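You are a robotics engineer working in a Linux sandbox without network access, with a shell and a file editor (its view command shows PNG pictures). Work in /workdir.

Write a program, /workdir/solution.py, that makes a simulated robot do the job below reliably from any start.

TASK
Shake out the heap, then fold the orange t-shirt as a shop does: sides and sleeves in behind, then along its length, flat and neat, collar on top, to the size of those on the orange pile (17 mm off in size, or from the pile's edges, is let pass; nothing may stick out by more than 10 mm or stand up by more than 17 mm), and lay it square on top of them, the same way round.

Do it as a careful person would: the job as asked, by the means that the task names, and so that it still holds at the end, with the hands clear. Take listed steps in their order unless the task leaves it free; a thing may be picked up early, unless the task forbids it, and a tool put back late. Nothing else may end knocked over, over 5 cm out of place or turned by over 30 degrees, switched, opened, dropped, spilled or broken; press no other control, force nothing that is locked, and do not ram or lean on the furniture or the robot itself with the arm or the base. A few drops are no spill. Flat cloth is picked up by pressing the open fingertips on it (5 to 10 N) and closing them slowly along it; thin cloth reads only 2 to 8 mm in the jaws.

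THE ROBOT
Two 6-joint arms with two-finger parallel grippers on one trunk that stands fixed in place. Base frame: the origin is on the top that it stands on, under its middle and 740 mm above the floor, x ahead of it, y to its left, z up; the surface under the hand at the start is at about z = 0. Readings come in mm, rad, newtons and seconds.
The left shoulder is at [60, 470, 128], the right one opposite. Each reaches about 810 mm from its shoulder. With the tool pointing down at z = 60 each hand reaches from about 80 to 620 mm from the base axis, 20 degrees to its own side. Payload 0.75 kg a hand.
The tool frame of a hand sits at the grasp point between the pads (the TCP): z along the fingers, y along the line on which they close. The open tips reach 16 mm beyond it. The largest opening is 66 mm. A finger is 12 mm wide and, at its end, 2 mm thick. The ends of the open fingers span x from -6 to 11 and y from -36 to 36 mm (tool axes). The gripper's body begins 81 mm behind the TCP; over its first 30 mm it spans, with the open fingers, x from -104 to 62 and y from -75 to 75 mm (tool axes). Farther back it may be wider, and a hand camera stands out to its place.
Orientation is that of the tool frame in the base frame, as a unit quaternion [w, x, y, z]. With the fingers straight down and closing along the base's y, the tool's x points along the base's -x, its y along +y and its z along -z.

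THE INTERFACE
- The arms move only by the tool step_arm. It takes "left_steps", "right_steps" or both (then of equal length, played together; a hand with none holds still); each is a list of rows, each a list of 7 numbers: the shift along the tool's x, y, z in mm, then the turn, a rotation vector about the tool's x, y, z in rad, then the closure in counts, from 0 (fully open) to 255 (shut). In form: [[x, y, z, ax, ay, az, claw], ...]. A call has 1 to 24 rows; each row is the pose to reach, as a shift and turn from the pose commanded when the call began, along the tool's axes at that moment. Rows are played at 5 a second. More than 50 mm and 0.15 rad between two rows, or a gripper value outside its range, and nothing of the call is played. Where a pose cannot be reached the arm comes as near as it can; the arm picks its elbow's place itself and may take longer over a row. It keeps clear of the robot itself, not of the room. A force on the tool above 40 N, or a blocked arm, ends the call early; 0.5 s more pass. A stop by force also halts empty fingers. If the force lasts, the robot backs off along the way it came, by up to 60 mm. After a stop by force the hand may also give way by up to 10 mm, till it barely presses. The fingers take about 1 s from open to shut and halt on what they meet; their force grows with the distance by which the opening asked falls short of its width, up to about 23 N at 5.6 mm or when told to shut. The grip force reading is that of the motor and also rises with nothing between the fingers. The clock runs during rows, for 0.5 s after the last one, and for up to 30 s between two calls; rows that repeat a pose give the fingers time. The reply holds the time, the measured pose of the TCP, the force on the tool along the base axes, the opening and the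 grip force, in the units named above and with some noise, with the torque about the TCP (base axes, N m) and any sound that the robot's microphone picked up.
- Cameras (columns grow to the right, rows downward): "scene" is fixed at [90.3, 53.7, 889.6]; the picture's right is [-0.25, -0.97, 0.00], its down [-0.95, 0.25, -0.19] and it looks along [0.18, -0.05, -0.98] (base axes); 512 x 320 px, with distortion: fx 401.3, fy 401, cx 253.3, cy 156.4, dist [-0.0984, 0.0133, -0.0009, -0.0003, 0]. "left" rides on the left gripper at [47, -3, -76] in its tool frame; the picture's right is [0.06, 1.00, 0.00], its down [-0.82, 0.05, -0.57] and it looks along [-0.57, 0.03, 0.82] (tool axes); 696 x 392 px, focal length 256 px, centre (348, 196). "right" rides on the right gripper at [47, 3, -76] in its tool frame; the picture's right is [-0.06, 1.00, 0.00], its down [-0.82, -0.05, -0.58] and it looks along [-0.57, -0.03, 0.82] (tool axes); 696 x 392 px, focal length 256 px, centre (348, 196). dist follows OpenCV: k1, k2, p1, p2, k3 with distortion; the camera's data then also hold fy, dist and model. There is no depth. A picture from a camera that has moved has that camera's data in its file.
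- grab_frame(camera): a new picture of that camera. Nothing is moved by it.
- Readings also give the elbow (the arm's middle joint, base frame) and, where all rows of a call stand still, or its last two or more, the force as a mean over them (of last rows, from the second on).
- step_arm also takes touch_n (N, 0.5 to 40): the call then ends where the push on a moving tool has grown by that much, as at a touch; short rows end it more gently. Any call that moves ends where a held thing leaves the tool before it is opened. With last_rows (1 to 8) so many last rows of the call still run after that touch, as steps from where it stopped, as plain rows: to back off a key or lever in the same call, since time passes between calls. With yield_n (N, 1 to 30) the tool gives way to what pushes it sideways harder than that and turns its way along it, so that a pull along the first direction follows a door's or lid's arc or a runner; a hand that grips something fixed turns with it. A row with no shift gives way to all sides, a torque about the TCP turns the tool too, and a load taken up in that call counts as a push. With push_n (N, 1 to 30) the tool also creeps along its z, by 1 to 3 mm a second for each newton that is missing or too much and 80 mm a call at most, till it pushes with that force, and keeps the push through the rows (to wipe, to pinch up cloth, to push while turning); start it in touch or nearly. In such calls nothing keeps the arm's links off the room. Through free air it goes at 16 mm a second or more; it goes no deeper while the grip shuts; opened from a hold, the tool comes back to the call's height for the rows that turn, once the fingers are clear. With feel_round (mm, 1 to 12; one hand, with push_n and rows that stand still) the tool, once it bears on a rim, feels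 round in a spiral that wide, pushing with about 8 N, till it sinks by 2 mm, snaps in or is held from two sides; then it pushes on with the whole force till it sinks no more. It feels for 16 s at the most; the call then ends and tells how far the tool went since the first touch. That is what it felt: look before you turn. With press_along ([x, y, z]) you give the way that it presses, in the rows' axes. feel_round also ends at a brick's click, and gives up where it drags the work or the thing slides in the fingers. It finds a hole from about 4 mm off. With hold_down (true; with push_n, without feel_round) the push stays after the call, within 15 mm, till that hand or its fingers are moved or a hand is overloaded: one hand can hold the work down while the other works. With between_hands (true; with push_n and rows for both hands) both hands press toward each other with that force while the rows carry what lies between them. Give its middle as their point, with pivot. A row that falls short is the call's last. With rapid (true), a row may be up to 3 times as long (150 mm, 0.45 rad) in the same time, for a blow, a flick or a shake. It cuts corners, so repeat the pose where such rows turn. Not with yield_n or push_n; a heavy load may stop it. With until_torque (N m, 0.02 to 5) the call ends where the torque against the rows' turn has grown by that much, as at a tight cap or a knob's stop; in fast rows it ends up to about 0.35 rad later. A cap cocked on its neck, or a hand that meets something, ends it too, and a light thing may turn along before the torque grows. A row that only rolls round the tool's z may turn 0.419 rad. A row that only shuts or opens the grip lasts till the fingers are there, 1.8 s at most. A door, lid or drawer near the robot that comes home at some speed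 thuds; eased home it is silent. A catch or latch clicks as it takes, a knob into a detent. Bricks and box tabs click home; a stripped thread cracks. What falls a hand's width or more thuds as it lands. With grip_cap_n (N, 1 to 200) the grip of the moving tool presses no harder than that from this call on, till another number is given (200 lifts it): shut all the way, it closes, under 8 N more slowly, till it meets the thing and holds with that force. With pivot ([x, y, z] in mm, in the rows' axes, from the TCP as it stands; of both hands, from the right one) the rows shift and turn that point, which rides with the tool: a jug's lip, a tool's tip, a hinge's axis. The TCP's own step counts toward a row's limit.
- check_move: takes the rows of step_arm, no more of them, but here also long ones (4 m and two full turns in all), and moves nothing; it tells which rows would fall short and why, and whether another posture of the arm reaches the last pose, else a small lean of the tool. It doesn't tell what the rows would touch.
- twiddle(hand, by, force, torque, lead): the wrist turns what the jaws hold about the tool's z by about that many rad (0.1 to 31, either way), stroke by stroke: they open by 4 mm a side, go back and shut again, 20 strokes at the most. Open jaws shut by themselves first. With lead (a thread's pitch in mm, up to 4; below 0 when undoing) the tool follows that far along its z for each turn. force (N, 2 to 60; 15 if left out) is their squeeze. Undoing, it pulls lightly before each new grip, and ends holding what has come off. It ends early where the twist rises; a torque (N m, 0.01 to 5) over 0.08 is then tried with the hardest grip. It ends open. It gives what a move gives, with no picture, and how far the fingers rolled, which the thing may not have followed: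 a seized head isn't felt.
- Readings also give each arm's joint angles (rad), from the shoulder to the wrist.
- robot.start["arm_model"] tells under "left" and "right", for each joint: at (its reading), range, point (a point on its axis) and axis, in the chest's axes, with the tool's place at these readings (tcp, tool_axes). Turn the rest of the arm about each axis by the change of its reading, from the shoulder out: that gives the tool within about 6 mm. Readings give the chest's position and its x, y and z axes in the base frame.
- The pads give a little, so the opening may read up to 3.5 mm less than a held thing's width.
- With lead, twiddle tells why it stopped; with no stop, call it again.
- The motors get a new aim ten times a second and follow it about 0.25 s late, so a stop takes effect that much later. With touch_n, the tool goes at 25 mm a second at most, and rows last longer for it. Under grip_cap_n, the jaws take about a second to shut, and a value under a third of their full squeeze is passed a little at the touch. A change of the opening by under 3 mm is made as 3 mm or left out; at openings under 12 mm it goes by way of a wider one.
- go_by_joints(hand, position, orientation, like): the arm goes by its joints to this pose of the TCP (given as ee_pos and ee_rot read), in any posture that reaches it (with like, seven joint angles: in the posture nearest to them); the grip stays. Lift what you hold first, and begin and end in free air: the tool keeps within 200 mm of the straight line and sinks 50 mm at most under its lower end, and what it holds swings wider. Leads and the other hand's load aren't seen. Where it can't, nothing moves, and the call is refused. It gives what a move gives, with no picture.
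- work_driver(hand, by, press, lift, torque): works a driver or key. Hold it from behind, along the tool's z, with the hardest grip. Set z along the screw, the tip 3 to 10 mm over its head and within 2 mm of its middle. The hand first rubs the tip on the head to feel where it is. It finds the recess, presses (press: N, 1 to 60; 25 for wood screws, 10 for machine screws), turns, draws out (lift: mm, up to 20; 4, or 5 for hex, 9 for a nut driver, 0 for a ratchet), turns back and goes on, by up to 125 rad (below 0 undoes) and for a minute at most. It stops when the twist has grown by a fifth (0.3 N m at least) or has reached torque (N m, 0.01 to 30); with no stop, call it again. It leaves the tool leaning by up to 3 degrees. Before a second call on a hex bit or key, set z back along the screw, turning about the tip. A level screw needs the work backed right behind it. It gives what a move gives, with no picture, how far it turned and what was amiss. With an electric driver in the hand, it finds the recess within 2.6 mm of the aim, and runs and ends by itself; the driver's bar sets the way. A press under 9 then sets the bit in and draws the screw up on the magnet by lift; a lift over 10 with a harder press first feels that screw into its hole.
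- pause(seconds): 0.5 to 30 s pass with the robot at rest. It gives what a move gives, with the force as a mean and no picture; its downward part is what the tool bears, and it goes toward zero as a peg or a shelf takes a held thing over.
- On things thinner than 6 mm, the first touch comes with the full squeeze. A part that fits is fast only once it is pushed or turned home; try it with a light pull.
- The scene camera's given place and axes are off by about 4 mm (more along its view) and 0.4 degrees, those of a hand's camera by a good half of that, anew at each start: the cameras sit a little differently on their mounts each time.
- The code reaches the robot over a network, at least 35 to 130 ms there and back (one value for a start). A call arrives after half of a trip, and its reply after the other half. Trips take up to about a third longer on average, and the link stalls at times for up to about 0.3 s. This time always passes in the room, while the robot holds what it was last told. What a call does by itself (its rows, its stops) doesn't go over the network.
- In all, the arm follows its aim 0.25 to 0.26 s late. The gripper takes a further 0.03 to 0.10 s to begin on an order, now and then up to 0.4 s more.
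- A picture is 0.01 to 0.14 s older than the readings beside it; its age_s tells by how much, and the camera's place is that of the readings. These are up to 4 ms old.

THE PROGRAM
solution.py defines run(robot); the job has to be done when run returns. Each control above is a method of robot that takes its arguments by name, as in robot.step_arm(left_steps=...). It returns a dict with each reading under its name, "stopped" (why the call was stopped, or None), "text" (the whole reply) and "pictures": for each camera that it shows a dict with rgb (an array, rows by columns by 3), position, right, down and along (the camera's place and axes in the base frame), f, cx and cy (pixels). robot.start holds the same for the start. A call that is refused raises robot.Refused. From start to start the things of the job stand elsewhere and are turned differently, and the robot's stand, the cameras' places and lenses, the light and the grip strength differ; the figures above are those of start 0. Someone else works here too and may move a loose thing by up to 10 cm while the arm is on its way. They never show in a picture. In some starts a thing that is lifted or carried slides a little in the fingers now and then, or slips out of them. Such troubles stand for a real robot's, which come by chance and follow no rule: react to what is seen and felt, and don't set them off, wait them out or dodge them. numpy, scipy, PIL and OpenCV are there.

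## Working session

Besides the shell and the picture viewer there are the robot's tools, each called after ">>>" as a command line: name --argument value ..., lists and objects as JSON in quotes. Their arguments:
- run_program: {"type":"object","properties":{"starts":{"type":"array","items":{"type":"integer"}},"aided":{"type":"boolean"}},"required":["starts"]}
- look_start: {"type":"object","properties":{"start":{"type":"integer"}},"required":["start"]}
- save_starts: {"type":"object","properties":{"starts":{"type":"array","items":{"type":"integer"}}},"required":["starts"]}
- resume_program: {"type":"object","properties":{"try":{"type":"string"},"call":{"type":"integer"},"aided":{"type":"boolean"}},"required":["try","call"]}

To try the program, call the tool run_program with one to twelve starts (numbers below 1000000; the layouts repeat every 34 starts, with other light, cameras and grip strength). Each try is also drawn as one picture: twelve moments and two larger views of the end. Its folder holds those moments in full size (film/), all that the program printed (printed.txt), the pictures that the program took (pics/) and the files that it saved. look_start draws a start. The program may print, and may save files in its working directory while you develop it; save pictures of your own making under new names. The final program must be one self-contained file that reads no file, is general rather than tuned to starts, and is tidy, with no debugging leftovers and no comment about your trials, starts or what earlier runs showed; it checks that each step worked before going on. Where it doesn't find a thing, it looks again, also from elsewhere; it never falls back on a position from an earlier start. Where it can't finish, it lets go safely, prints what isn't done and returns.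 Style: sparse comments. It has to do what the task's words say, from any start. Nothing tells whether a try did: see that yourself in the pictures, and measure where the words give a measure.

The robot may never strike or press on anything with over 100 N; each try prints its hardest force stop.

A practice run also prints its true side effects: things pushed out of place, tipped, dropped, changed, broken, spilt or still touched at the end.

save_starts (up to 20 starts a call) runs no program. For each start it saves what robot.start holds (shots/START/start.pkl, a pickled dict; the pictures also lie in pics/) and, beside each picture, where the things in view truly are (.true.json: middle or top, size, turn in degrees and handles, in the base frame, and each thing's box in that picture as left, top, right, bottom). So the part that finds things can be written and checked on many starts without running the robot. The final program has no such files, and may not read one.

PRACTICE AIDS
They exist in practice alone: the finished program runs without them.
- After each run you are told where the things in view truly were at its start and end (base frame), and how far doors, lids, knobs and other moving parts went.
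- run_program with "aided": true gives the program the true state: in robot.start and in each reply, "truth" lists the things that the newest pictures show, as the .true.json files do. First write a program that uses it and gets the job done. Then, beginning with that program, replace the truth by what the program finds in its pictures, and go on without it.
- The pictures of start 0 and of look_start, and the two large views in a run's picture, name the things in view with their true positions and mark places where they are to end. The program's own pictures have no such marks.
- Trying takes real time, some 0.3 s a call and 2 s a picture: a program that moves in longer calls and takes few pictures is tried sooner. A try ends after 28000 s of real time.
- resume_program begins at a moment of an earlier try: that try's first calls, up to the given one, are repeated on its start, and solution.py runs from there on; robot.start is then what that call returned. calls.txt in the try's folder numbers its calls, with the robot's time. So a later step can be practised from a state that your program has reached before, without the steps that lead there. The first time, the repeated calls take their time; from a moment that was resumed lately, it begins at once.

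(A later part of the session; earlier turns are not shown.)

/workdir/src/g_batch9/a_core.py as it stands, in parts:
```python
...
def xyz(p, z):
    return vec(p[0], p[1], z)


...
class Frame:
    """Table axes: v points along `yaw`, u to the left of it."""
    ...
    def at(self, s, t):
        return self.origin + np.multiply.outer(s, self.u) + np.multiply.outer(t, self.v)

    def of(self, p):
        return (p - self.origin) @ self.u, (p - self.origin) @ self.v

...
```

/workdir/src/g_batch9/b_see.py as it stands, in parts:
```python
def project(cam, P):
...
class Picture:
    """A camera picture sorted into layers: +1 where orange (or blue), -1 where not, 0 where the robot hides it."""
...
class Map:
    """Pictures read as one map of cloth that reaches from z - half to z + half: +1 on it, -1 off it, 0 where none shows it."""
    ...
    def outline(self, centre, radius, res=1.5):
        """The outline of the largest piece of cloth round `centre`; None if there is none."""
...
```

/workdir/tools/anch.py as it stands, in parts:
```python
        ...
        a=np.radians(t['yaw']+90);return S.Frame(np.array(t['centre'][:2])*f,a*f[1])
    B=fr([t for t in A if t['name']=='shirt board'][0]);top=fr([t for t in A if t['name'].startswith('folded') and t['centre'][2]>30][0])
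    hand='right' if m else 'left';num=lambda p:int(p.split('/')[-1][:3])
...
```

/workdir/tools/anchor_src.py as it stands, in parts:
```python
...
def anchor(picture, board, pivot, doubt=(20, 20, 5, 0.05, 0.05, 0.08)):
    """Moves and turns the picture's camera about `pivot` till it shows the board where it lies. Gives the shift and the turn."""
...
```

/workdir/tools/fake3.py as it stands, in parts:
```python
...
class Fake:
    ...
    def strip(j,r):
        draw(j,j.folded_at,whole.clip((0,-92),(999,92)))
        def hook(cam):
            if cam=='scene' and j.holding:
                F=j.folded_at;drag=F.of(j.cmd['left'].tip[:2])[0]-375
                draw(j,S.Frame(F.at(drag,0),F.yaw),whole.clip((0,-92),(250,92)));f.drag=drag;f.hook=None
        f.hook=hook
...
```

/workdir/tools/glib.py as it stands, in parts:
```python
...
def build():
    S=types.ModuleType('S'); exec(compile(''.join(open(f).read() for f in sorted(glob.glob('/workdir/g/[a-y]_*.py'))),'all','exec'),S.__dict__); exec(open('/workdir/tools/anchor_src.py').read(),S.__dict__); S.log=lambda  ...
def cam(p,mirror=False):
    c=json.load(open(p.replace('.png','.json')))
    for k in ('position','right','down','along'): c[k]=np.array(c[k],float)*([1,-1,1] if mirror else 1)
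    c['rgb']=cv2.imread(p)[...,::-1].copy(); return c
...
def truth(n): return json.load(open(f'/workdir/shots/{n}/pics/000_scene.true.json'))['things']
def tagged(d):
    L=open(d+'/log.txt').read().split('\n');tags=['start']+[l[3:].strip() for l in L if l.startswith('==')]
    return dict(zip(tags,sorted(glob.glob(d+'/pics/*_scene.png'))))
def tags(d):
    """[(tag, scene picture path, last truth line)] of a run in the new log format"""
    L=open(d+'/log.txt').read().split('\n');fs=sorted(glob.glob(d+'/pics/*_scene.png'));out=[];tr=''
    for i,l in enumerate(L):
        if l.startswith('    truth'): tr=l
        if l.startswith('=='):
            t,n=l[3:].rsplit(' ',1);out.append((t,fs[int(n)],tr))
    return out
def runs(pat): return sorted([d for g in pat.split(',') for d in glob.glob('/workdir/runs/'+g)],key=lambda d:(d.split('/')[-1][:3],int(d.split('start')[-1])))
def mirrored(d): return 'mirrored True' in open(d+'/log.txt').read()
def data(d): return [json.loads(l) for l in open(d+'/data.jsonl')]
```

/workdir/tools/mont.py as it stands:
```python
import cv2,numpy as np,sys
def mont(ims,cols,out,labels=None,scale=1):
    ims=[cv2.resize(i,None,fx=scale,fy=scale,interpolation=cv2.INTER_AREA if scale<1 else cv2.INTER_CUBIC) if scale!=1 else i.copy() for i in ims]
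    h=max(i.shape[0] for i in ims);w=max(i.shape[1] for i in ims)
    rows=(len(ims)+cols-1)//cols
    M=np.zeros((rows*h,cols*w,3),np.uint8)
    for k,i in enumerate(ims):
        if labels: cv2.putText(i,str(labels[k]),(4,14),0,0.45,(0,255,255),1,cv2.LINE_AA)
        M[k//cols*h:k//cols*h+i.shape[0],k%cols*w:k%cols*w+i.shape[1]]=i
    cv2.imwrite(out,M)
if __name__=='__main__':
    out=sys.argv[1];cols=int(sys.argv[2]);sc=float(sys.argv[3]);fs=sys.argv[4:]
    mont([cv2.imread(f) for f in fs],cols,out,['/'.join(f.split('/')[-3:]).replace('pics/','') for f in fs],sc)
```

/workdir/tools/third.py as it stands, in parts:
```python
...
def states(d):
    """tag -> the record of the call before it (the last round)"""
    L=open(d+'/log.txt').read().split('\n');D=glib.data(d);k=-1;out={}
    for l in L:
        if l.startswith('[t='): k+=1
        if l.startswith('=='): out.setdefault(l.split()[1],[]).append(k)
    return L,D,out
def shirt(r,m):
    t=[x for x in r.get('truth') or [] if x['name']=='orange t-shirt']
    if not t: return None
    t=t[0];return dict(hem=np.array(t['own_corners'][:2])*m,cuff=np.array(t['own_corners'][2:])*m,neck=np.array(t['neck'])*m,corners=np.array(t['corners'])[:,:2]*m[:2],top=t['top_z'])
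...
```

View /workdir/runs/033_start627/film.png

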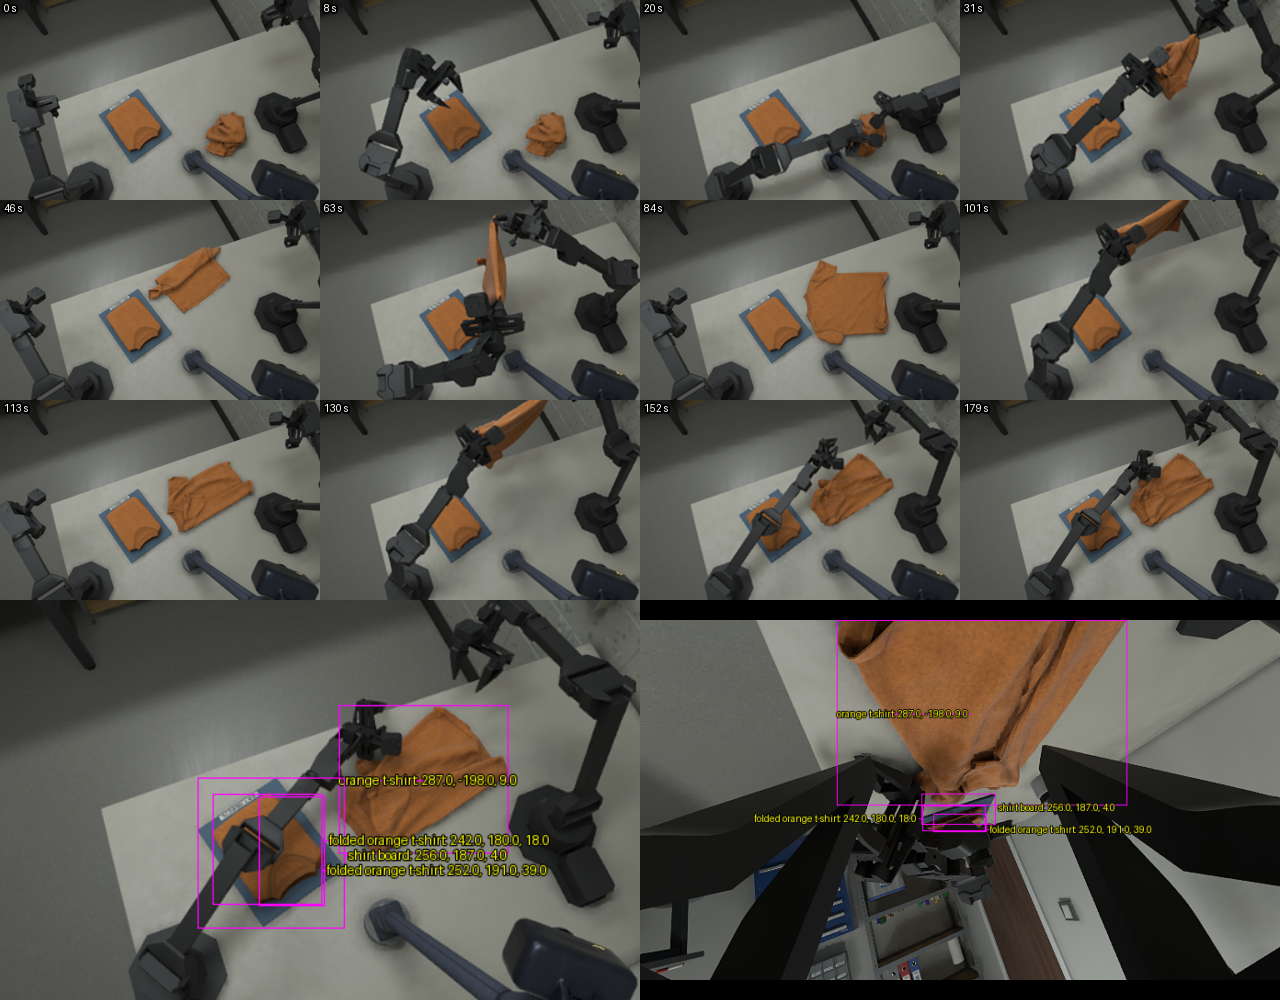

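```bash
cd /workdir; for n in 616 623 625 627 628 634 637 638 639 640 642 645; do echo "#### $n"; grep -E "^(==|fit|neckline|line|hem|size|TROUBLE|GRIP|over|last stop|tow run|steer|apart)|    ! " runs/033_start$n/log.txt | grep -v "stops so far" | awk '{ if ($1=="==") printf "\n  %s: ", $2; else printf "%s; ", substr($0,1,110) }' | sed 's/GRIP /G/g; s/right/r/g; s/left/l/g' | cut -c1-420 | grep -v "^  \(flap\|dragged\|rolling\|rolled\|folded\|towed\|landed\|alone\): $" | head -24; echo; done
```

```text
#### 616

  heap: Gl op 3.7 in 21 side 3; Gr op 3.1 in 18 side -1; 
  dropped: hem flaw 15; Gl op 2.2 in 13 side -2; Gr op 1.9 in 15 side 1; 
  flat: fit 0.84 [ 250. -360.] -0.09 area 134; neckline 0.0651; line [[2.0, 89.0], [409.0, 94.0], [433.0, 56.0]] length 407; Gr op 2.8 in 19 side -1; Gl op 3.1 in 20 side -1; apart 385; 
  flat: fit 0.8 [ 206. -289.] 0.0 area 107; neckline 0.0011; hem corner [-178.  224.] cuff [128. 330.]; Gr op 2.2 in 15 side -1; Gl op 2.5 in 10 side 5; 
  strip: size 437 180 stray 5 2 [ 241. -300.] 0.16; Gl op 1.2 in 18 side 1; Gr op 2.2 in 18 side 0; 
  stack: size 220 186 stray 2 2 [198.  46.] 3.14; last stop 0.0 0.66; tow run 75 lead 140 axle 160.0 via [ 60 -60] cost 60 strain 10 askew 0.0 radius 137; Gl op 7.8 in 23 side -3; Gr op 6.5 in 23 side 5; 
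  towing: steer [93.  0.] front [-24.   2.] tail 11 sag [7. 4.] fix [ 5. -6.  4.]; 
  towing: steer [50. -0.] front [-8.  3.] tail -1 sag [9. 5.] fix [  2. -12.   2.]; 
  towing: steer [25. -0.] front [-9. -1.] tail -1 sag [7. 8.] fix [ -0. -15.   1.]; 
  laid: over [  9. -10.  -1.   4.]; 
  end: 

#### 623

  heap: Gl op 4.2 in 18 side 6; Gr op 3.7 in 16 side 1; 
  dropped: hem flaw 11; Gl op 2.8 in 15 side -1; Gr op 2.8 in 13 side 1; 
  flat: fit 0.79 [ 238. -369.] -0.26 area 131; neckline 0.0659; line [[2.0, 89.0], [412.0, 87.0], [435.0, 46.0]] length 410; Gr op 3.9 in 19 side -1; Gl op 3.9 in 20 side 0; apart 375; 
  flat: fit 0.89 [ 377. -382.] 0.29 area 103; neckline 0.0; hem corner [-173.  241.] cuff [ 96. 310.]; Gr op 2.8 in 13 side -1; Gl op 2.6 in 12 side 0; 
  strip: size 425 181 stray 5 3 [ 383. -375.] 0.26; Gl op 2.3 in 21 side 1; Gr op 3.5 in 18 side 4; 
  stack: size 224 187 stray 4 9 [293.  10.] -3.1; last stop 0.0 0.66; tow run 75 lead 140 axle 160.0 via [   0 -180] cost 93 strain 10 askew 0.0 radius 47; Gl op 7.3 in 23 side 0; Gr op 4.6 in 17 side 0; Gr op 3.2 in 22 side 4; Gr op 7.3 in 30 side 2; 
  towing: steer [92. -6.] front [-30.  -8.] tail 12 sag [ 3. 15.] fix [8. 1. 8.]; 
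  towing: steer [50.  0.] front [-4.  0.] tail 7 sag [-2. 23.] fix [ 3. -3. 11.]; 
  towing: steer [25.  0.] front [-2.  5.] tail 9 sag [-0. 21.] fix [ -3. -11.   5.]; 
  laid: over [14. -7. 11.  9.]; 
  end: Gl op 0.0 in 2 side 0; Gl op 2.8 in 6 side 1; 
  heap: Gl op 3.3 in 23 side -1; Gr op 6.4 in 19 side -1; 
  dropped: 

#### 625

  heap: Gl op 3.5 in 19 side 1; Gr op 3.5 in 19 side 0; 
  dropped: hem flaw 9; Gl op 2.5 in 14 side 1; Gr op 2.5 in 14 side 1; 
  flat: fit 0.81 [ 244. -333.] -0.15 area 133; neckline 0.002; line [[-1.0, 87.0], [407.0, 98.0], [428.0, 57.0]] length 408; Gr op 3.5 in 19 side 0; Gl op 3.2 in 19 side -2; apart 388; 
  flat: fit 0.84 [ 260. -298.] 0.08 area 110; neckline 0.0425; line [[1.0, 90.0], [408.0, 79.0], [427.0, 37.0]] length 407; Gr op 4.0 in 18 side 0; Gl op 3.0 in 17 side -3; apart 387; 
  flat: fit 0.92 [ 248. -297.] 0.06 area 108; neckline 0.0; hem corner [-175.  239.] cuff [117. 328.]; Gr op 2.8 in 12 side 0; Gl op 3.0 in 11 side 5; 
  strip: size 430 181 stray 2 2 [ 259. -297.] 0.11; Gl op 3.0 in 22 side -2; Gr op 6.2 in 18 side 5; 
  stack: size 213 192 stray 0 1 [253.  47.] -3.12; last stop 0.0 0.66; tow run 50 lead 140 axle 160.0 via [-180    0] cost 95 strain 21 askew 0.0 radius 34; Gl op 7.8 in 21 side 1; Gr op 6.5 in 19 side -3; 
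  towing: steer [93.  2.] front [-16.  -6.] tail 10 sag [-5. 12.] fix [ 1. -0.  7.]; 
  towing: steer [50. -0.] front [-7. -5.] tail -10 sag [-5.  3.] fix [-2. -0.  4.]; 
  towing: steer [25.  0.] front [-2. -5.] tail -7 sag [-5. -1.] fix [-8. -0.  2.]; 
  laid: over [10. -3. 10.  6.]; 
  end: 

#### 627

  heap: Gl op 2.9 in 16 side 0; Gr op 3.1 in 18 side -2; 
  dropped: hem flaw 15; Gl op 2.1 in 14 side -2; Gr op 2.9 in 13 side -1; 
  flat: fit 0.76 [ 174. -400.] -0.32 area 131; neckline 0.0039; line [[14.0, 90.0], [407.0, 77.0], [429.0, 36.0]] length 394; Gr op 4.2 in 18 side -1; Gl op 4.7 in 17 side 0; apart 355; 
  flat: fit 0.7 [ 278. -421.] 0.22 area 92; neckline 0.042; line [[11.0, 81.0], [398.0, 110.0], [425.0, 73.0]] length 388; Gr op 3.6 in 17 side -2; Gl op 2.9 in 15 side 1; apart 347; 
  flat: fit 0.77 [ 336. -436.] 0.43 area 88; neckline 0.0; hem corner [-182.  257.] cuff [-194.  250.];     ! l hand out of reach, approached as far as the arm can: row 12 (row 12: joint 2 at its end (1 is at th;     ! l hand out of reach, approached as far as the arm can: row 1 (row 1: joint 2 at its end (1 is at the ;     ! l hand out of reach, approached as far as the arm can: row 1 (row 1: joint 2 at its end (1 i

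#### 628

  heap: Gl op 3.8 in 16 side 2; Gr op 2.7 in 18 side 2; 
  dropped: hem flaw 10; Gl op 1.5 in 14 side -1; Gr op 3.4 in 13 side 0; 
  flat: fit 0.84 [ 225. -344.] -0.26 area 139; neckline 0.0615; line [[1.0, 90.0], [415.0, 77.0], [435.0, 35.0]] length 414; Gr op 3.4 in 19 side -1; Gl op 3.4 in 16 side -1; apart 389; 
  flat: fit 0.91 [ 273. -302.] 0.13 area 113; neckline 0.0009; hem corner [-186.  259.] cuff [117. 334.]; Gr op 2.3 in 12 side -2; Gl op 2.3 in 13 side 2; 
  strip: size 436 177 stray 2 11 [ 259. -308.] 0.08; Gl op 3.4 in 22 side 1; Gr op 6.1 in 18 side 5; 
  stack: size 225 183 stray 2 1 [216.  56.] 3.08; last stop 0.0 0.66; tow run 75 lead 140 axle 160.0 via [120   0] cost 96 strain 26 askew 0.0 radius 63; Gl op 9.9 in 21 side -2; Gr op 6.8 in 22 side 4; 
  towing: steer [92. -0.] front [-31.   2.] tail -3 sag [-2. 27.] fix [ 8. -6. -2.]; 
  towing: steer [50.  0.] front [-12.   1.] tail 8 sag [-0. 29.] fix [  7. -11.   1.]; 
  towing: steer [25.  0.] front [-6.  1.] tail 1 sag [ 0. 29.] fix [  3. -16.   0.]; 
  laid: over [15.  2. -2.  4.]; 
  end: Gl op 0.0 in 0 side 1; Gl op 0.0 in 5 side 1; Gl op 1.9 in 9 side 1; 
  heap: Gl op 4.6 in 19 side -1; Gr op 2.3 in 21 side 0; 
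  dropped: 

#### 634

  heap: Gl op 3.9 in 20 side 1; Gr op 3.6 in 19 side -1; 
  dropped: hem flaw 16; Gl op 2.5 in 12 side -2; Gr op 2.2 in 12 side -1; 
  flat: fit 0.74 [ 139. -428.] -0.4 area 129; neckline 0.0023; line [[4.0, 83.0], [408.0, 100.0], [428.0, 57.0]] length 405; Gr op 1.4 in 17 side -1; Gl op 3.4 in 14 side 2; Gr op 3.1 in 29 side 0;     ! r hand out of reach, approached as far as the arm can: row 14 (row 14: joint 6 at its end (1 is at t;     ! r hand out of reach, approached as far as the arm can: row 1 (row 1: joint 6 at its end (1 is at the;     ! 
  flat: fit 0.55 [ 390. -313.] 1.28 area 99; neckline 0.0382; line [[-0.0, 83.0], [396.0, 101.0], [431.0, 70.0]] length 396; Gr op 3.1 in 16 side -2; Gl op 2.8 in 18 side -1;     ! r hand out of reach, approached as far as the arm can: row 14 (row 14: joint 6 at its end (1 is at t;     ! r hand out of reach, approached as far as the arm can: row 1 (row 1: joint 6 at its end (1 is at the;     ! r hand out of reach, ap
  flat: fit 0.53 [ 353. -411.] 0.98 area 70; TROUBLE the shirt does not lie spread out; 
  heap: Gl op 6.2 in 20 side -1; Gr op 5.0 in 18 side -3;     ! stopped in row 1 (r hand): the held thing l the tool; the commanded pose is now the measured one; TROUBLE the shirt slipped out of a hand; 
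  heap: Gl op 3.4 in 17 side 5; Gr op 3.1 in 16 side 0;     ! stopped in row 1 (r hand): the held thing l the tool; the commanded pose is now the measured one; TROUBLE the shirt slipped out of a hand; 
  heap:     ! stopped in row 9 (l hand): the force on the tool passed its limit at 40 N (the readings are from afte;     ! stopped in row 4 (l hand): the force on the tool passed its limit at 43 N (the readings are from afte; TROUBLE an arm did not get where it should; 

#### 637

  heap: Gl op 5.6 in 19 side -4; Gr op 4.0 in 16 side -1; 
  dropped: hem flaw 12; Gl op 2.4 in 16 side -3; Gr op 2.4 in 15 side 0; 
  flat: fit 0.89 [ 220. -345.] -0.19 area 140; neckline 0.0477; line [[2.0, 89.0], [411.0, 78.0], [432.0, 37.0]] length 409; Gr op 3.6 in 19 side -1; Gl op 3.2 in 19 side -2; apart 384; 
  flat: fit 0.85 [ 242. -319.] 0.21 area 107; neckline 0.0114; hem corner [-195.  225.] cuff [ 99. 327.]; Gr op 3.6 in 14 side -2; Gl op 2.4 in 13 side 1; 
  strip: size 438 180 stray 3 1 [ 266. -317.] 0.33; Gl op 0.0 in 18 side 2; Gr op 3.6 in 20 side -1; Gl op 2.0 in 25 side -1; 
  stack: size 226 183 stray 5 0 [133.  40.] -2.9; last stop 50.0 0.5; tow run 200 lead 60 axle 160.0 via [120  60] cost 79 strain 0 askew 0.0 radius 31;     ! l hand out of reach, approached as far as the arm can: row 4 (row 4: the arm would meet the robot's b;     ! l hand out of reach, approached as far as the arm can: row 1 (row 1: the arm would meet the robot's b;     ! l hand out of reach, approached as far as t
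  heap: Gl op 1.6 in 17 side 0; Gr op 6.8 in 19 side 0; 
  dropped: 

#### 638

  heap: Gl op 4.2 in 24 side 2; Gr op 2.7 in 14 side 2; 
  dropped: hem flaw 11; Gl op 2.3 in 14 side -1; Gr op 1.7 in 13 side -1; 
  flat: fit 0.79 [ 263. -385.] -0.01 area 124; neckline 0.0544; line [[4.0, 88.0], [406.0, 96.0], [430.0, 57.0]] length 403; Gr op 3.6 in 17 side -1; Gl op 2.9 in 20 side -2; apart 387; 
  flat: fit 0.85 [ 340. -329.] 0.37 area 100; neckline 0.0; hem corner [-185.  208.] cuff [ 95. 309.]; Gr op 3.1 in 14 side 0; Gl op 2.3 in 14 side 3; 
  strip: size 428 168 stray 1 9 [ 381. -317.] 0.46; Gl op 3.6 in 21 side -3; Gr op 4.0 in 19 side 4; 
  stack: size 219 171 stray 8 3 [221.  22.] -2.71; last stop 0.0 0.66; tow run 25 lead 140 axle 160.0 via [ 60 -60] cost 66 strain 10 askew 0.0 radius 111; Gl op 6.7 in 25 side -3; Gr op 7.8 in 19 side 0; 
  towing: steer [ 85. -27.] front [-28.  -4.] tail -6 sag [ 2. 18.] fix [ 7. -1. -1.]; 
  towing: steer [43. -1.] front [-8. -1.] tail 0 sag [ 3. 22.] fix [ 4. -4. -1.]; 
  towing: steer [25.  0.] front [-8. -5.] tail 3 sag [2. 4.] fix [ 1. -5. -0.]; 
  towed:     ! l hand out of reach, approached as far as the arm can: row 1 (row 1: the arm would meet the robot's b; 
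  laid: over [  3. -12.   0.   8.]; 
  end: 

#### 639

  heap: Gl op 4.2 in 19 side -1; Gr op 2.9 in 19 side 0; 
  dropped: hem flaw 14; Gl op 2.5 in 13 side -3; Gr op 2.5 in 16 side 2; 
  flat: fit 0.82 [ 243. -357.] -0.16 area 136; neckline 0.0801; line [[1.0, 90.0], [409.0, 86.0], [430.0, 44.0]] length 408; Gr op 4.9 in 19 side -1; Gl op 2.5 in 18 side 1; apart 397; 
  flat: fit 0.77 [ 262. -303.] 0.25 area 106; neckline 0.0144; hem corner [-199.  216.] cuff [ 89. 331.]; Gr op 2.3 in 12 side -1; Gl op 2.7 in 13 side 2; 
  strip: size 427 170 stray 9 7 [ 286. -305.] 0.34; Gl op 0.0 in 18 side 5; Gr op 3.6 in 20 side 0; Gl op 0.0 in 24 side 2; Gl op 0.0 in 28 side 3; TROUBLE the fingers did not get the cloth; 
  heap: Gl op 3.8 in 18 side 0; Gr op 4.2 in 20 side -1; 
  dropped: 

#### 640

  heap: Gl op 4.1 in 20 side 0; Gr op 4.4 in 19 side -4; 
  dropped: hem flaw 13; Gl op 3.0 in 16 side 0; Gr op 3.3 in 15 side 1; 
  flat: fit 0.84 [ 250. -355.] -0.05 area 135; neckline 0.0049; line [[2.0, 89.0], [408.0, 95.0], [430.0, 55.0]] length 406; Gr op 3.7 in 19 side -1; Gl op 4.1 in 18 side -1; apart 396; 
  flat: fit 0.81 [ 282. -325.] 0.18 area 108; neckline 0.0339; line [[1.0, 83.0], [410.0, 75.0], [429.0, 32.0]] length 409; Gr op 3.7 in 18 side -3; Gl op 4.1 in 18 side -1; apart 406; 
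  flat: fit 0.8 [ 301. -327.] 0.36 area 102; neckline 0.0046; hem corner [-154.  260.] cuff [ 85. 300.]; Gr op 2.2 in 12 side 0; Gl op 2.6 in 12 side 1; 
  strip: size 428 176 stray 13 5 [ 293. -320.] 0.26; Gl op 4.4 in 22 side 1; Gr op 5.5 in 19 side 4; 
  stack: size 214 188 stray 3 6 [188. 118.] -3.05; last stop 100.0 0.66; tow run 25 lead 60 axle 160.0 via [-180    0] cost 89 strain 34 askew 0.0 radius 40; Gl op 4.1 in 22 side 2; Gr op 8.1 in 18 side -5; Gl op 4.8 in 26 side 2; Gl op 10.7 in 25 side 3; 
  towing: steer [160. -47.] front [-47.  -4.] tail 12 sag [-3.  6.] fix [12. -1.  7.]; 
  towing: steer [115. -61.] front [-24.  -4.] tail 15 sag [-5. 13.] fix [18. -3. 14.]; 
  towing: steer [ 96. -64.] front [-18.  -9.] tail 10 sag [-4. 11.] fix [20. -1.  7.]; 
  towing: steer [ 12. -10.] front [ 1. -7.] tail 15 sag [-4.  7.] fix [13. -0.  4.]; 
  laid: over [ 15. -12.  18.  -4.]; 
  end: Gl op 3.7 in 1 side 0; 
  heap:     ! stopped in row 9 (r hand): the held thing l the tool; the commanded pose is now the measured one; Gl op 3.0 in 20 side 5; Gr op 3.3 in 15 side 2;     ! stopped in row 4 (r hand): the held thing l the tool; the commanded pose is now the measured one; TROUBLE the shirt slipped out of a hand; 
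  heap: Gl op 3.7 in 19 side -1; Gr op 4.1 in 20 side -3; 
  dropped: 

#### 642

  heap: Gl op 5.5 in 19 side 1; Gr op 3.8 in 18 side 1; 
  dropped: hem flaw 12; Gl op 2.6 in 14 side -2; Gr op 1.7 in 13 side 1; 
  flat: fit 0.85 [ 220. -337.] -0.11 area 134; neckline 0.0; line [[2.0, 90.0], [411.0, 78.0], [429.0, 35.0]] length 409; Gr op 5.2 in 20 side -1; Gl op 4.6 in 18 side -1; apart 399; 
  flat: fit 0.85 [ 290. -337.] 0.21 area 109; neckline 0.0333; line [[-1.0, 85.0], [410.0, 77.0], [429.0, 35.0]] length 411; Gr op 4.9 in 18 side -2; Gl op 3.2 in 17 side -1; apart 401; 
  flat: fit 0.85 [ 303. -344.] 0.28 area 106; neckline 0.0; hem corner [-190.  256.] cuff [ 78. 310.]; Gr op 2.3 in 14 side -1; Gl op 2.3 in 12 side 4; 
  strip: size 422 169 stray 3 2 [ 292. -338.] 0.24; Gl op 4.1 in 22 side 3; Gr op 2.9 in 16 side 2; 
  stack: size 227 177 stray 4 1 [208. -38.] -3.01; last stop 80.0 0.66; tow run 25 lead 140 axle 96.0 via [ -60 -120] cost 113 strain 52 askew 0.0 radius 119; Gl op 1.4 in 18 side 1; Gr op 7.8 in 19 side -3; Gl op 2.3 in 22 side 1; Gl op 6.7 in 26 side 3; 
  towed:     ! r hand out of reach, approached as far as the arm can: row 14 (row 14: the arm is stretched; short b; 
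  towing: steer [148. -36.] front [-36. -10.] tail 18 sag [ -4. -10.] fix [11.  2. 11.]; 
  towing: steer [100. -52.] front [-13. -10.] tail 13 sag [-5. 10.] fix [11.  5. 20.]; 
  towing: steer [ 82. -51.] front [-13.  -7.] tail 10 sag [-5.  8.] fix [11.  5. 10.]; 
  towed:     ! r hand out of reach, approached as far as the arm can: row 3 (row 3: joint 6 at its end (1 is at the;     ! r hand out of reach, approached as far as the arm can: row 1 (row 1: joint 6 at its end (1 is at the; 
  landed:     ! r hand out of reach, approached as far as the arm can: row 1 (row 1: joint 2, 6 at its end (1 is at ;     ! r hand out of reach, approached as far as the arm can: row 1 (row 1: joint 6 at its end (1 is at the; 
  towing: steer [ 11. -10.] front [ 0. -1.] tail -4 sag [ -5. -10.] fix [4. 2. 5.]; 
  laid: over [-2. -4. 10.  9.]; 
  end: 

#### 645

  heap: Gl op 4.3 in 16 side 1; Gr op 2.9 in 18 side -2; 
  dropped: hem flaw 12; Gl op 2.6 in 14 side -1; Gr op 2.4 in 14 side 0; 
  flat: fit 0.8 [ 234. -348.] -0.21 area 136; neckline 0.0535; line [[2.0, 89.0], [409.0, 76.0], [428.0, 34.0]] length 408; Gr op 3.6 in 18 side -1; Gl op 2.9 in 17 side -2; apart 385; 
  flat: fit 0.88 [ 266. -304.] 0.09 area 112; neckline 0.0; hem corner [-182.  254.] cuff [121. 332.]; Gr op 2.4 in 13 side -1; Gl op 2.4 in 12 side 1; 
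  strip: size 439 178 stray 1 2 [ 256. -312.] 0.05; Gl op 3.1 in 20 side -1; Gr op 3.4 in 18 side 5; 
  stack: size 210 187 stray 1 0 [265.  42.] 3.08; last stop 0.0 0.66; tow run 50 lead 140 axle 160.0 via [180  60] cost 64 strain 14 askew 0.0 radius 123; Gl op 8.9 in 19 side 1; Gr op 7.4 in 19 side 1; 
  towing: steer [96.  2.] front [-21.   8.] tail 12 sag [2. 7.] fix [  4. -10.   2.]; 
  towing: steer [50. -0.] front [-17.  -2.] tail 0 sag [2. 4.] fix [  5. -13.   3.]; 
  towing: steer [25. -0.] front [-2. -4.] tail -4 sag [3. 4.] fix [ -1. -14.   1.]; 
  laid: over [15. -3. -5. -3.]; 
  end: Gl op 1.9 in 0 side 0; 
  heap: Gl op 5.8 in 19 side 1; Gr op 1.9 in 18 side 0; 
  dropped: 
```

```bash
cd /workdir; python3 tools/fin.py '033_*'; python3 - <<'E'
import sys; sys.path.insert(0,'tools')
import glib,numpy as np
D=glib.data('/workdir/runs/033_start627')
for r in D:
    if 142<r['time']<160: print(round(r['time'],1),r['left_joint angles'],r['left_ee_pos'],r['left_elbow'],np.round(np.array(r['cmd']['left'][1])[:,2],2))
E
```

```text
616 over l,r,collar,fold [ 3.  8.  4. -9.] (409, array([0., 1.])) ['over [  9. -10.  -1.   4.]'] pile turned -6.0
623 over l,r,collar,fold [-228.  218.   38. -229.] (142, array([0., 1.])) ['over [14. -7. 11.  9.]'] pile turned -1.0
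625 over l,r,collar,fold [ 9.  9.  1. -2.] (305, array([0., 1.])) ['over [10. -3. 10.  6.]'] pile turned 1.0
142.6 [-0.264, -0.34, 0.0, 1.796, 0.003, 1.693, -1.166] [304.0, 535.2, 265.7] [18.1, 458.9, 431.0] [ 0. -0. -1.]
148.9 [0.775, 0.901, 0.0, 0.843, 1.702, 0.358, -1.759] [549.9, -106.8, 192.9] [253.9, 279.7, 268.1] [ 0.43 -0.9  -0.1 ]
151.9 [0.984, 1.216, 0.0, 0.335, 0.309, 0.216, -1.438] [490.3, -202.0, 144.6] [227.2, 218.2, 176.0] [ 0.49 -0.85 -0.18]
152.7 [0.988, 1.216, 0.0, 0.319, 0.298, 0.218, -1.405] [488.1, -203.7, 152.7] [225.9, 218.0, 175.9] [ 0.49 -0.86 -0.17]
153.5 [0.991, 1.22, 0.0, 0.337, 0.33, 0.204, -1.408] [486.5, -204.8, 143.7] [225.9, 216.9, 175.0] [ 0.48 -0.86 -0.18]
154.7 [1.0, 1.208, 0.0, 0.298, 0.133, 0.262, -1.342] [484.2, -204.7, 159.6] [223.1, 216.1, 179.0] [ 0.5  -0.84 -0.21]
155.7 [1.007, 1.199, 0.0, 0.546, 0.112, 0.278, -1.309] [469.7, -189.4, 42.7] [221.0, 216.1, 182.0] [ 0.46 -0.78 -0.43]
158.8 [1.004, 1.204, 0.0, 0.531, 0.133, 0.29, -1.321] [470.5, -189.6, 43.1] [222.0, 216.0, 179.9] [ 0.45 -0.78 -0.44]
159.6 [1.004, 1.204, 0.0, 0.529, 0.129, 0.293, -1.318] [470.7, -189.6, 43.3] [222.0, 216.0, 179.9] [ 0.45 -0.78 -0.44]Traceback (most recent call last):
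  File "/workdir/tools/fin.py", line 34, in <module>
    o=S.Map([P],64).outline(top.origin,300);s,t=top.of(o)
                                                ~~~~~~^^^
  File "all", line 114, in of
TypeError: unsupported operand type(s) for -: 'NoneType' and 'float'
```

View /workdir/view/a.png

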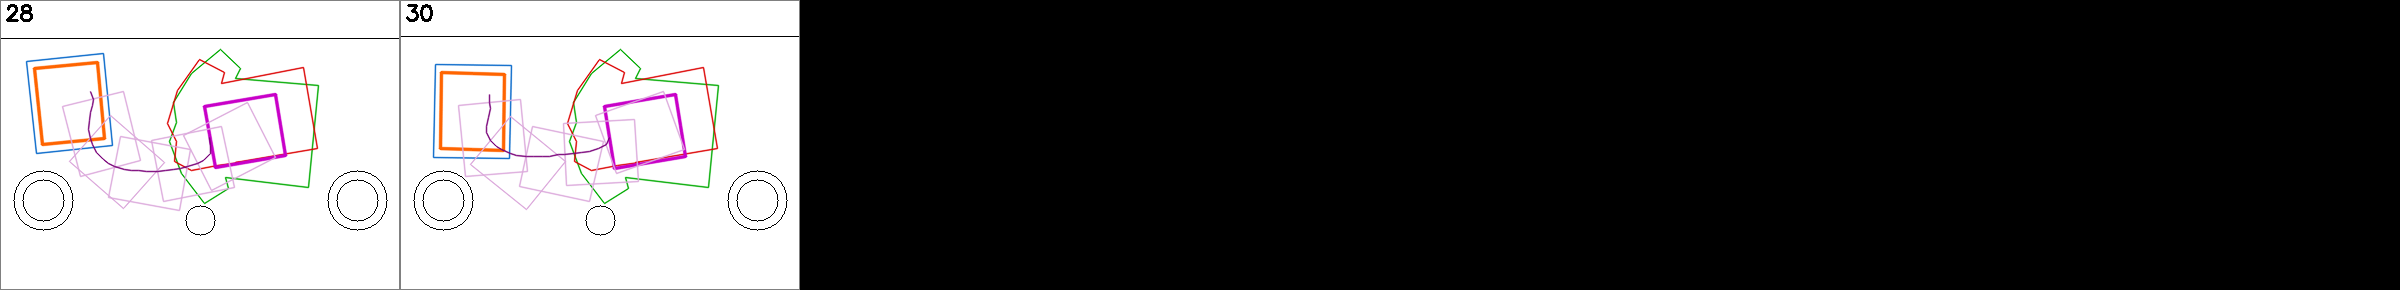

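```bash
cd /workdir; cat > tools/fin.py <<'E'
import sys; sys.path.insert(0,'/workdir/tools')
import glib,numpy as np,glob,cv2,json
from mont import mont
from third import states
S=glib.build();np.set_printoptions(suppress=True,precision=0)
def layout(n):
    A=[]
    for k in glib.SHOTS:
        if k%34==n%34: A+=glib.truth(k)
    for e in glob.glob('/workdir/runs/0[123]*_start*'):
        if int(e.split('start')[-1])%34==n%34 and not any(t['name']=='shirt board' for t in A):
            try: A+=[t for r in glib.data(e)[:30] for t in (r.get('truth') or [])]
            except Exception: pass
    return A
ims=[];lab=[];num=lambda p:int(p.split('/')[-1][:3])
for d in glib.runs(sys.argv[1]):
  T=glib.tags(d);m=glib.mirrored(d);f=np.array([1,-1 if m else 1]);n=int(d.split('start')[-1]);L,D,K=states(d)
  overs=[l.strip() for l in L if l.startswith('over')]
  for j,(k,(_,sp,_)) in enumerate(zip(K.get('end',[]),[x for x in T if x[0]=='end'])):
    A=[t for r in D[:k+1] for t in (r.get('truth') or [])];aided=bool(A)
    if not any(t['name']=='shirt board' for t in A): A=layout(n)+A
    def fr(t):
        a=np.radians(t['yaw']+90);return S.Frame(np.array(t['centre'][:2])*f,a*f[1])
    B=fr([t for t in A if t['name']=='shirt board'][-1]);tops=[t for t in A if t['name'].startswith('folded') and t['centre'][2]>30];top=fr(tops[-1])
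    p=[p for p in sorted(glob.glob(d+'/pics/*_'+('right' if m else 'left')+'.png')) if num(p)<num(sp)][-1]
    P=S.Picture(glib.cam(p,m));x=S.anchor(P,B,S.xyz(B.origin,0))
    r=165;res=0.75;k=np.arange(r,-r,-res);Tt,Sx=np.meshgrid(k,k,indexing='ij');Q=top.at(Sx,Tt)
    uv=S.project(P.cam,np.concatenate([Q,np.full(Q.shape[:-1]+(1,),64.)],-1)).astype(np.float32)
    im=cv2.remap(P.cam['rgb'][...,::-1].copy(),uv,None,cv2.INTER_CUBIC)
    px=lambda s,t:(int((r-s)/res),int((r-t)/res))
    for e,col in ((0,(0,255,0)),(17,(0,0,255))): cv2.rectangle(im,px(94.5+e,114.5+e),px(-94.5-e,-114.5-e),col,1)
    sh=[t for t in A if t['name']=='orange t-shirt'];tr=''
    if aided:
        C=sorted((np.round(top.of(np.array(c[:2])*f)).astype(int).tolist() for c in sh[-1]['corners']),key=lambda p:(p[1]>0,-p[0]))
        for c in C: cv2.circle(im,px(*c),3,(255,0,0),-1)
        N=np.round(top.of(np.array(sh[-1]['neck'][:2])*f));cv2.circle(im,px(*N),3,(255,255,0),-1)
        tr=f"C {C} neck {N} mid {np.round(top.of(np.array(sh[-1]['centre'][:2])*f))} top {sh[-1]['top_z']} pile moved {np.round(fr(tops[0]).of(top.origin))} {round(np.degrees(top.yaw-fr(tops[0]).yaw))}".replace(', ',',')
    o=S.Map([P],64).outline(top.origin,300);s,t=top.of(o)
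    print(n,'m' if m else ' ','l,c,r,f',np.array([s.max()-94.5,t.max()-114.5,-s.min()-94.5,-t.min()-114.5]),overs[j],tr)
    ims.append(im);lab.append(str(n)+('m' if m else ''))
mont(ims,4,'/workdir/view/a.png',lab)
E
python3 tools/fin.py '033_*'
```

```text
616 m l,c,r,f [ 3.  4.  8. -9.] over [  9. -10.  -1.   4.] C [[98,-80],[-79,-103],[79,106],[-98,99]] neck [  2. 105.] mid [ 1. -0.] top 84.0 pile moved [ 11. -25.] 6
623 m l,c,r,f [13. -3. 14.  6.] over [14. -7. 11.  9.] C [[104,-100],[-79,-114],[66,95],[-102,84]] neck [-17. 106.] mid [  4. -13.] top 88.0 pile moved [ 0. -4.] 0
625   l,c,r,f [ 9.  1.  9. -2.] over [10. -3. 10.  6.] C [[94,-101],[-86,-106],[101,99],[-88,95]] neck [  8. 102.] mid [ 3. -9.] top 82.0 pile moved [-0. -4.] 1
628 m l,c,r,f [12.  3. -3. -5.] over [15.  2. -2.  4.] C [[83,-106],[-90,-101],[95,96],[-71,103]] neck [ 16. 106.] mid [ 6. -9.] top 86.0 pile moved [-1. -5.] -1
638 m l,c,r,f [  3. -10.   5.   7.] over [  3. -12.   0.   8.] C [[95,-111],[-87,-116],[73,88],[-87,92]] neck [ 2. 94.] mid [  2. -16.] top 85.0 pile moved [ 0. -4.] 2
640   l,c,r,f [20. -9. 13. -7.] over [ 15. -12.  18.  -4.] C [[108,-94],[-85,-94],[58,79],[-100,57]] neck [-15.  87.] mid [  5. -28.] top 106.0 pile moved [-1. -0.] 0
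642   l,c,r,f [5. 5. 6. 3.] over [-2. -4. 10.  9.] C [[97,-95],[-73,-114],[56,112],[-102,81]] neck [-19. 109.] mid [  8. -10.] top 90.0 pile moved [-1. -3.] 0
645 m l,c,r,f [ 9. -0. -1. -8.] over [15. -3. -5. -3.] C [[94,-93],[-83,-99],[94,100],[-85,100]] neck [  9. 108.] mid [ 7. -1.] top 81.0 pile moved [ 1. -5.] 1
```

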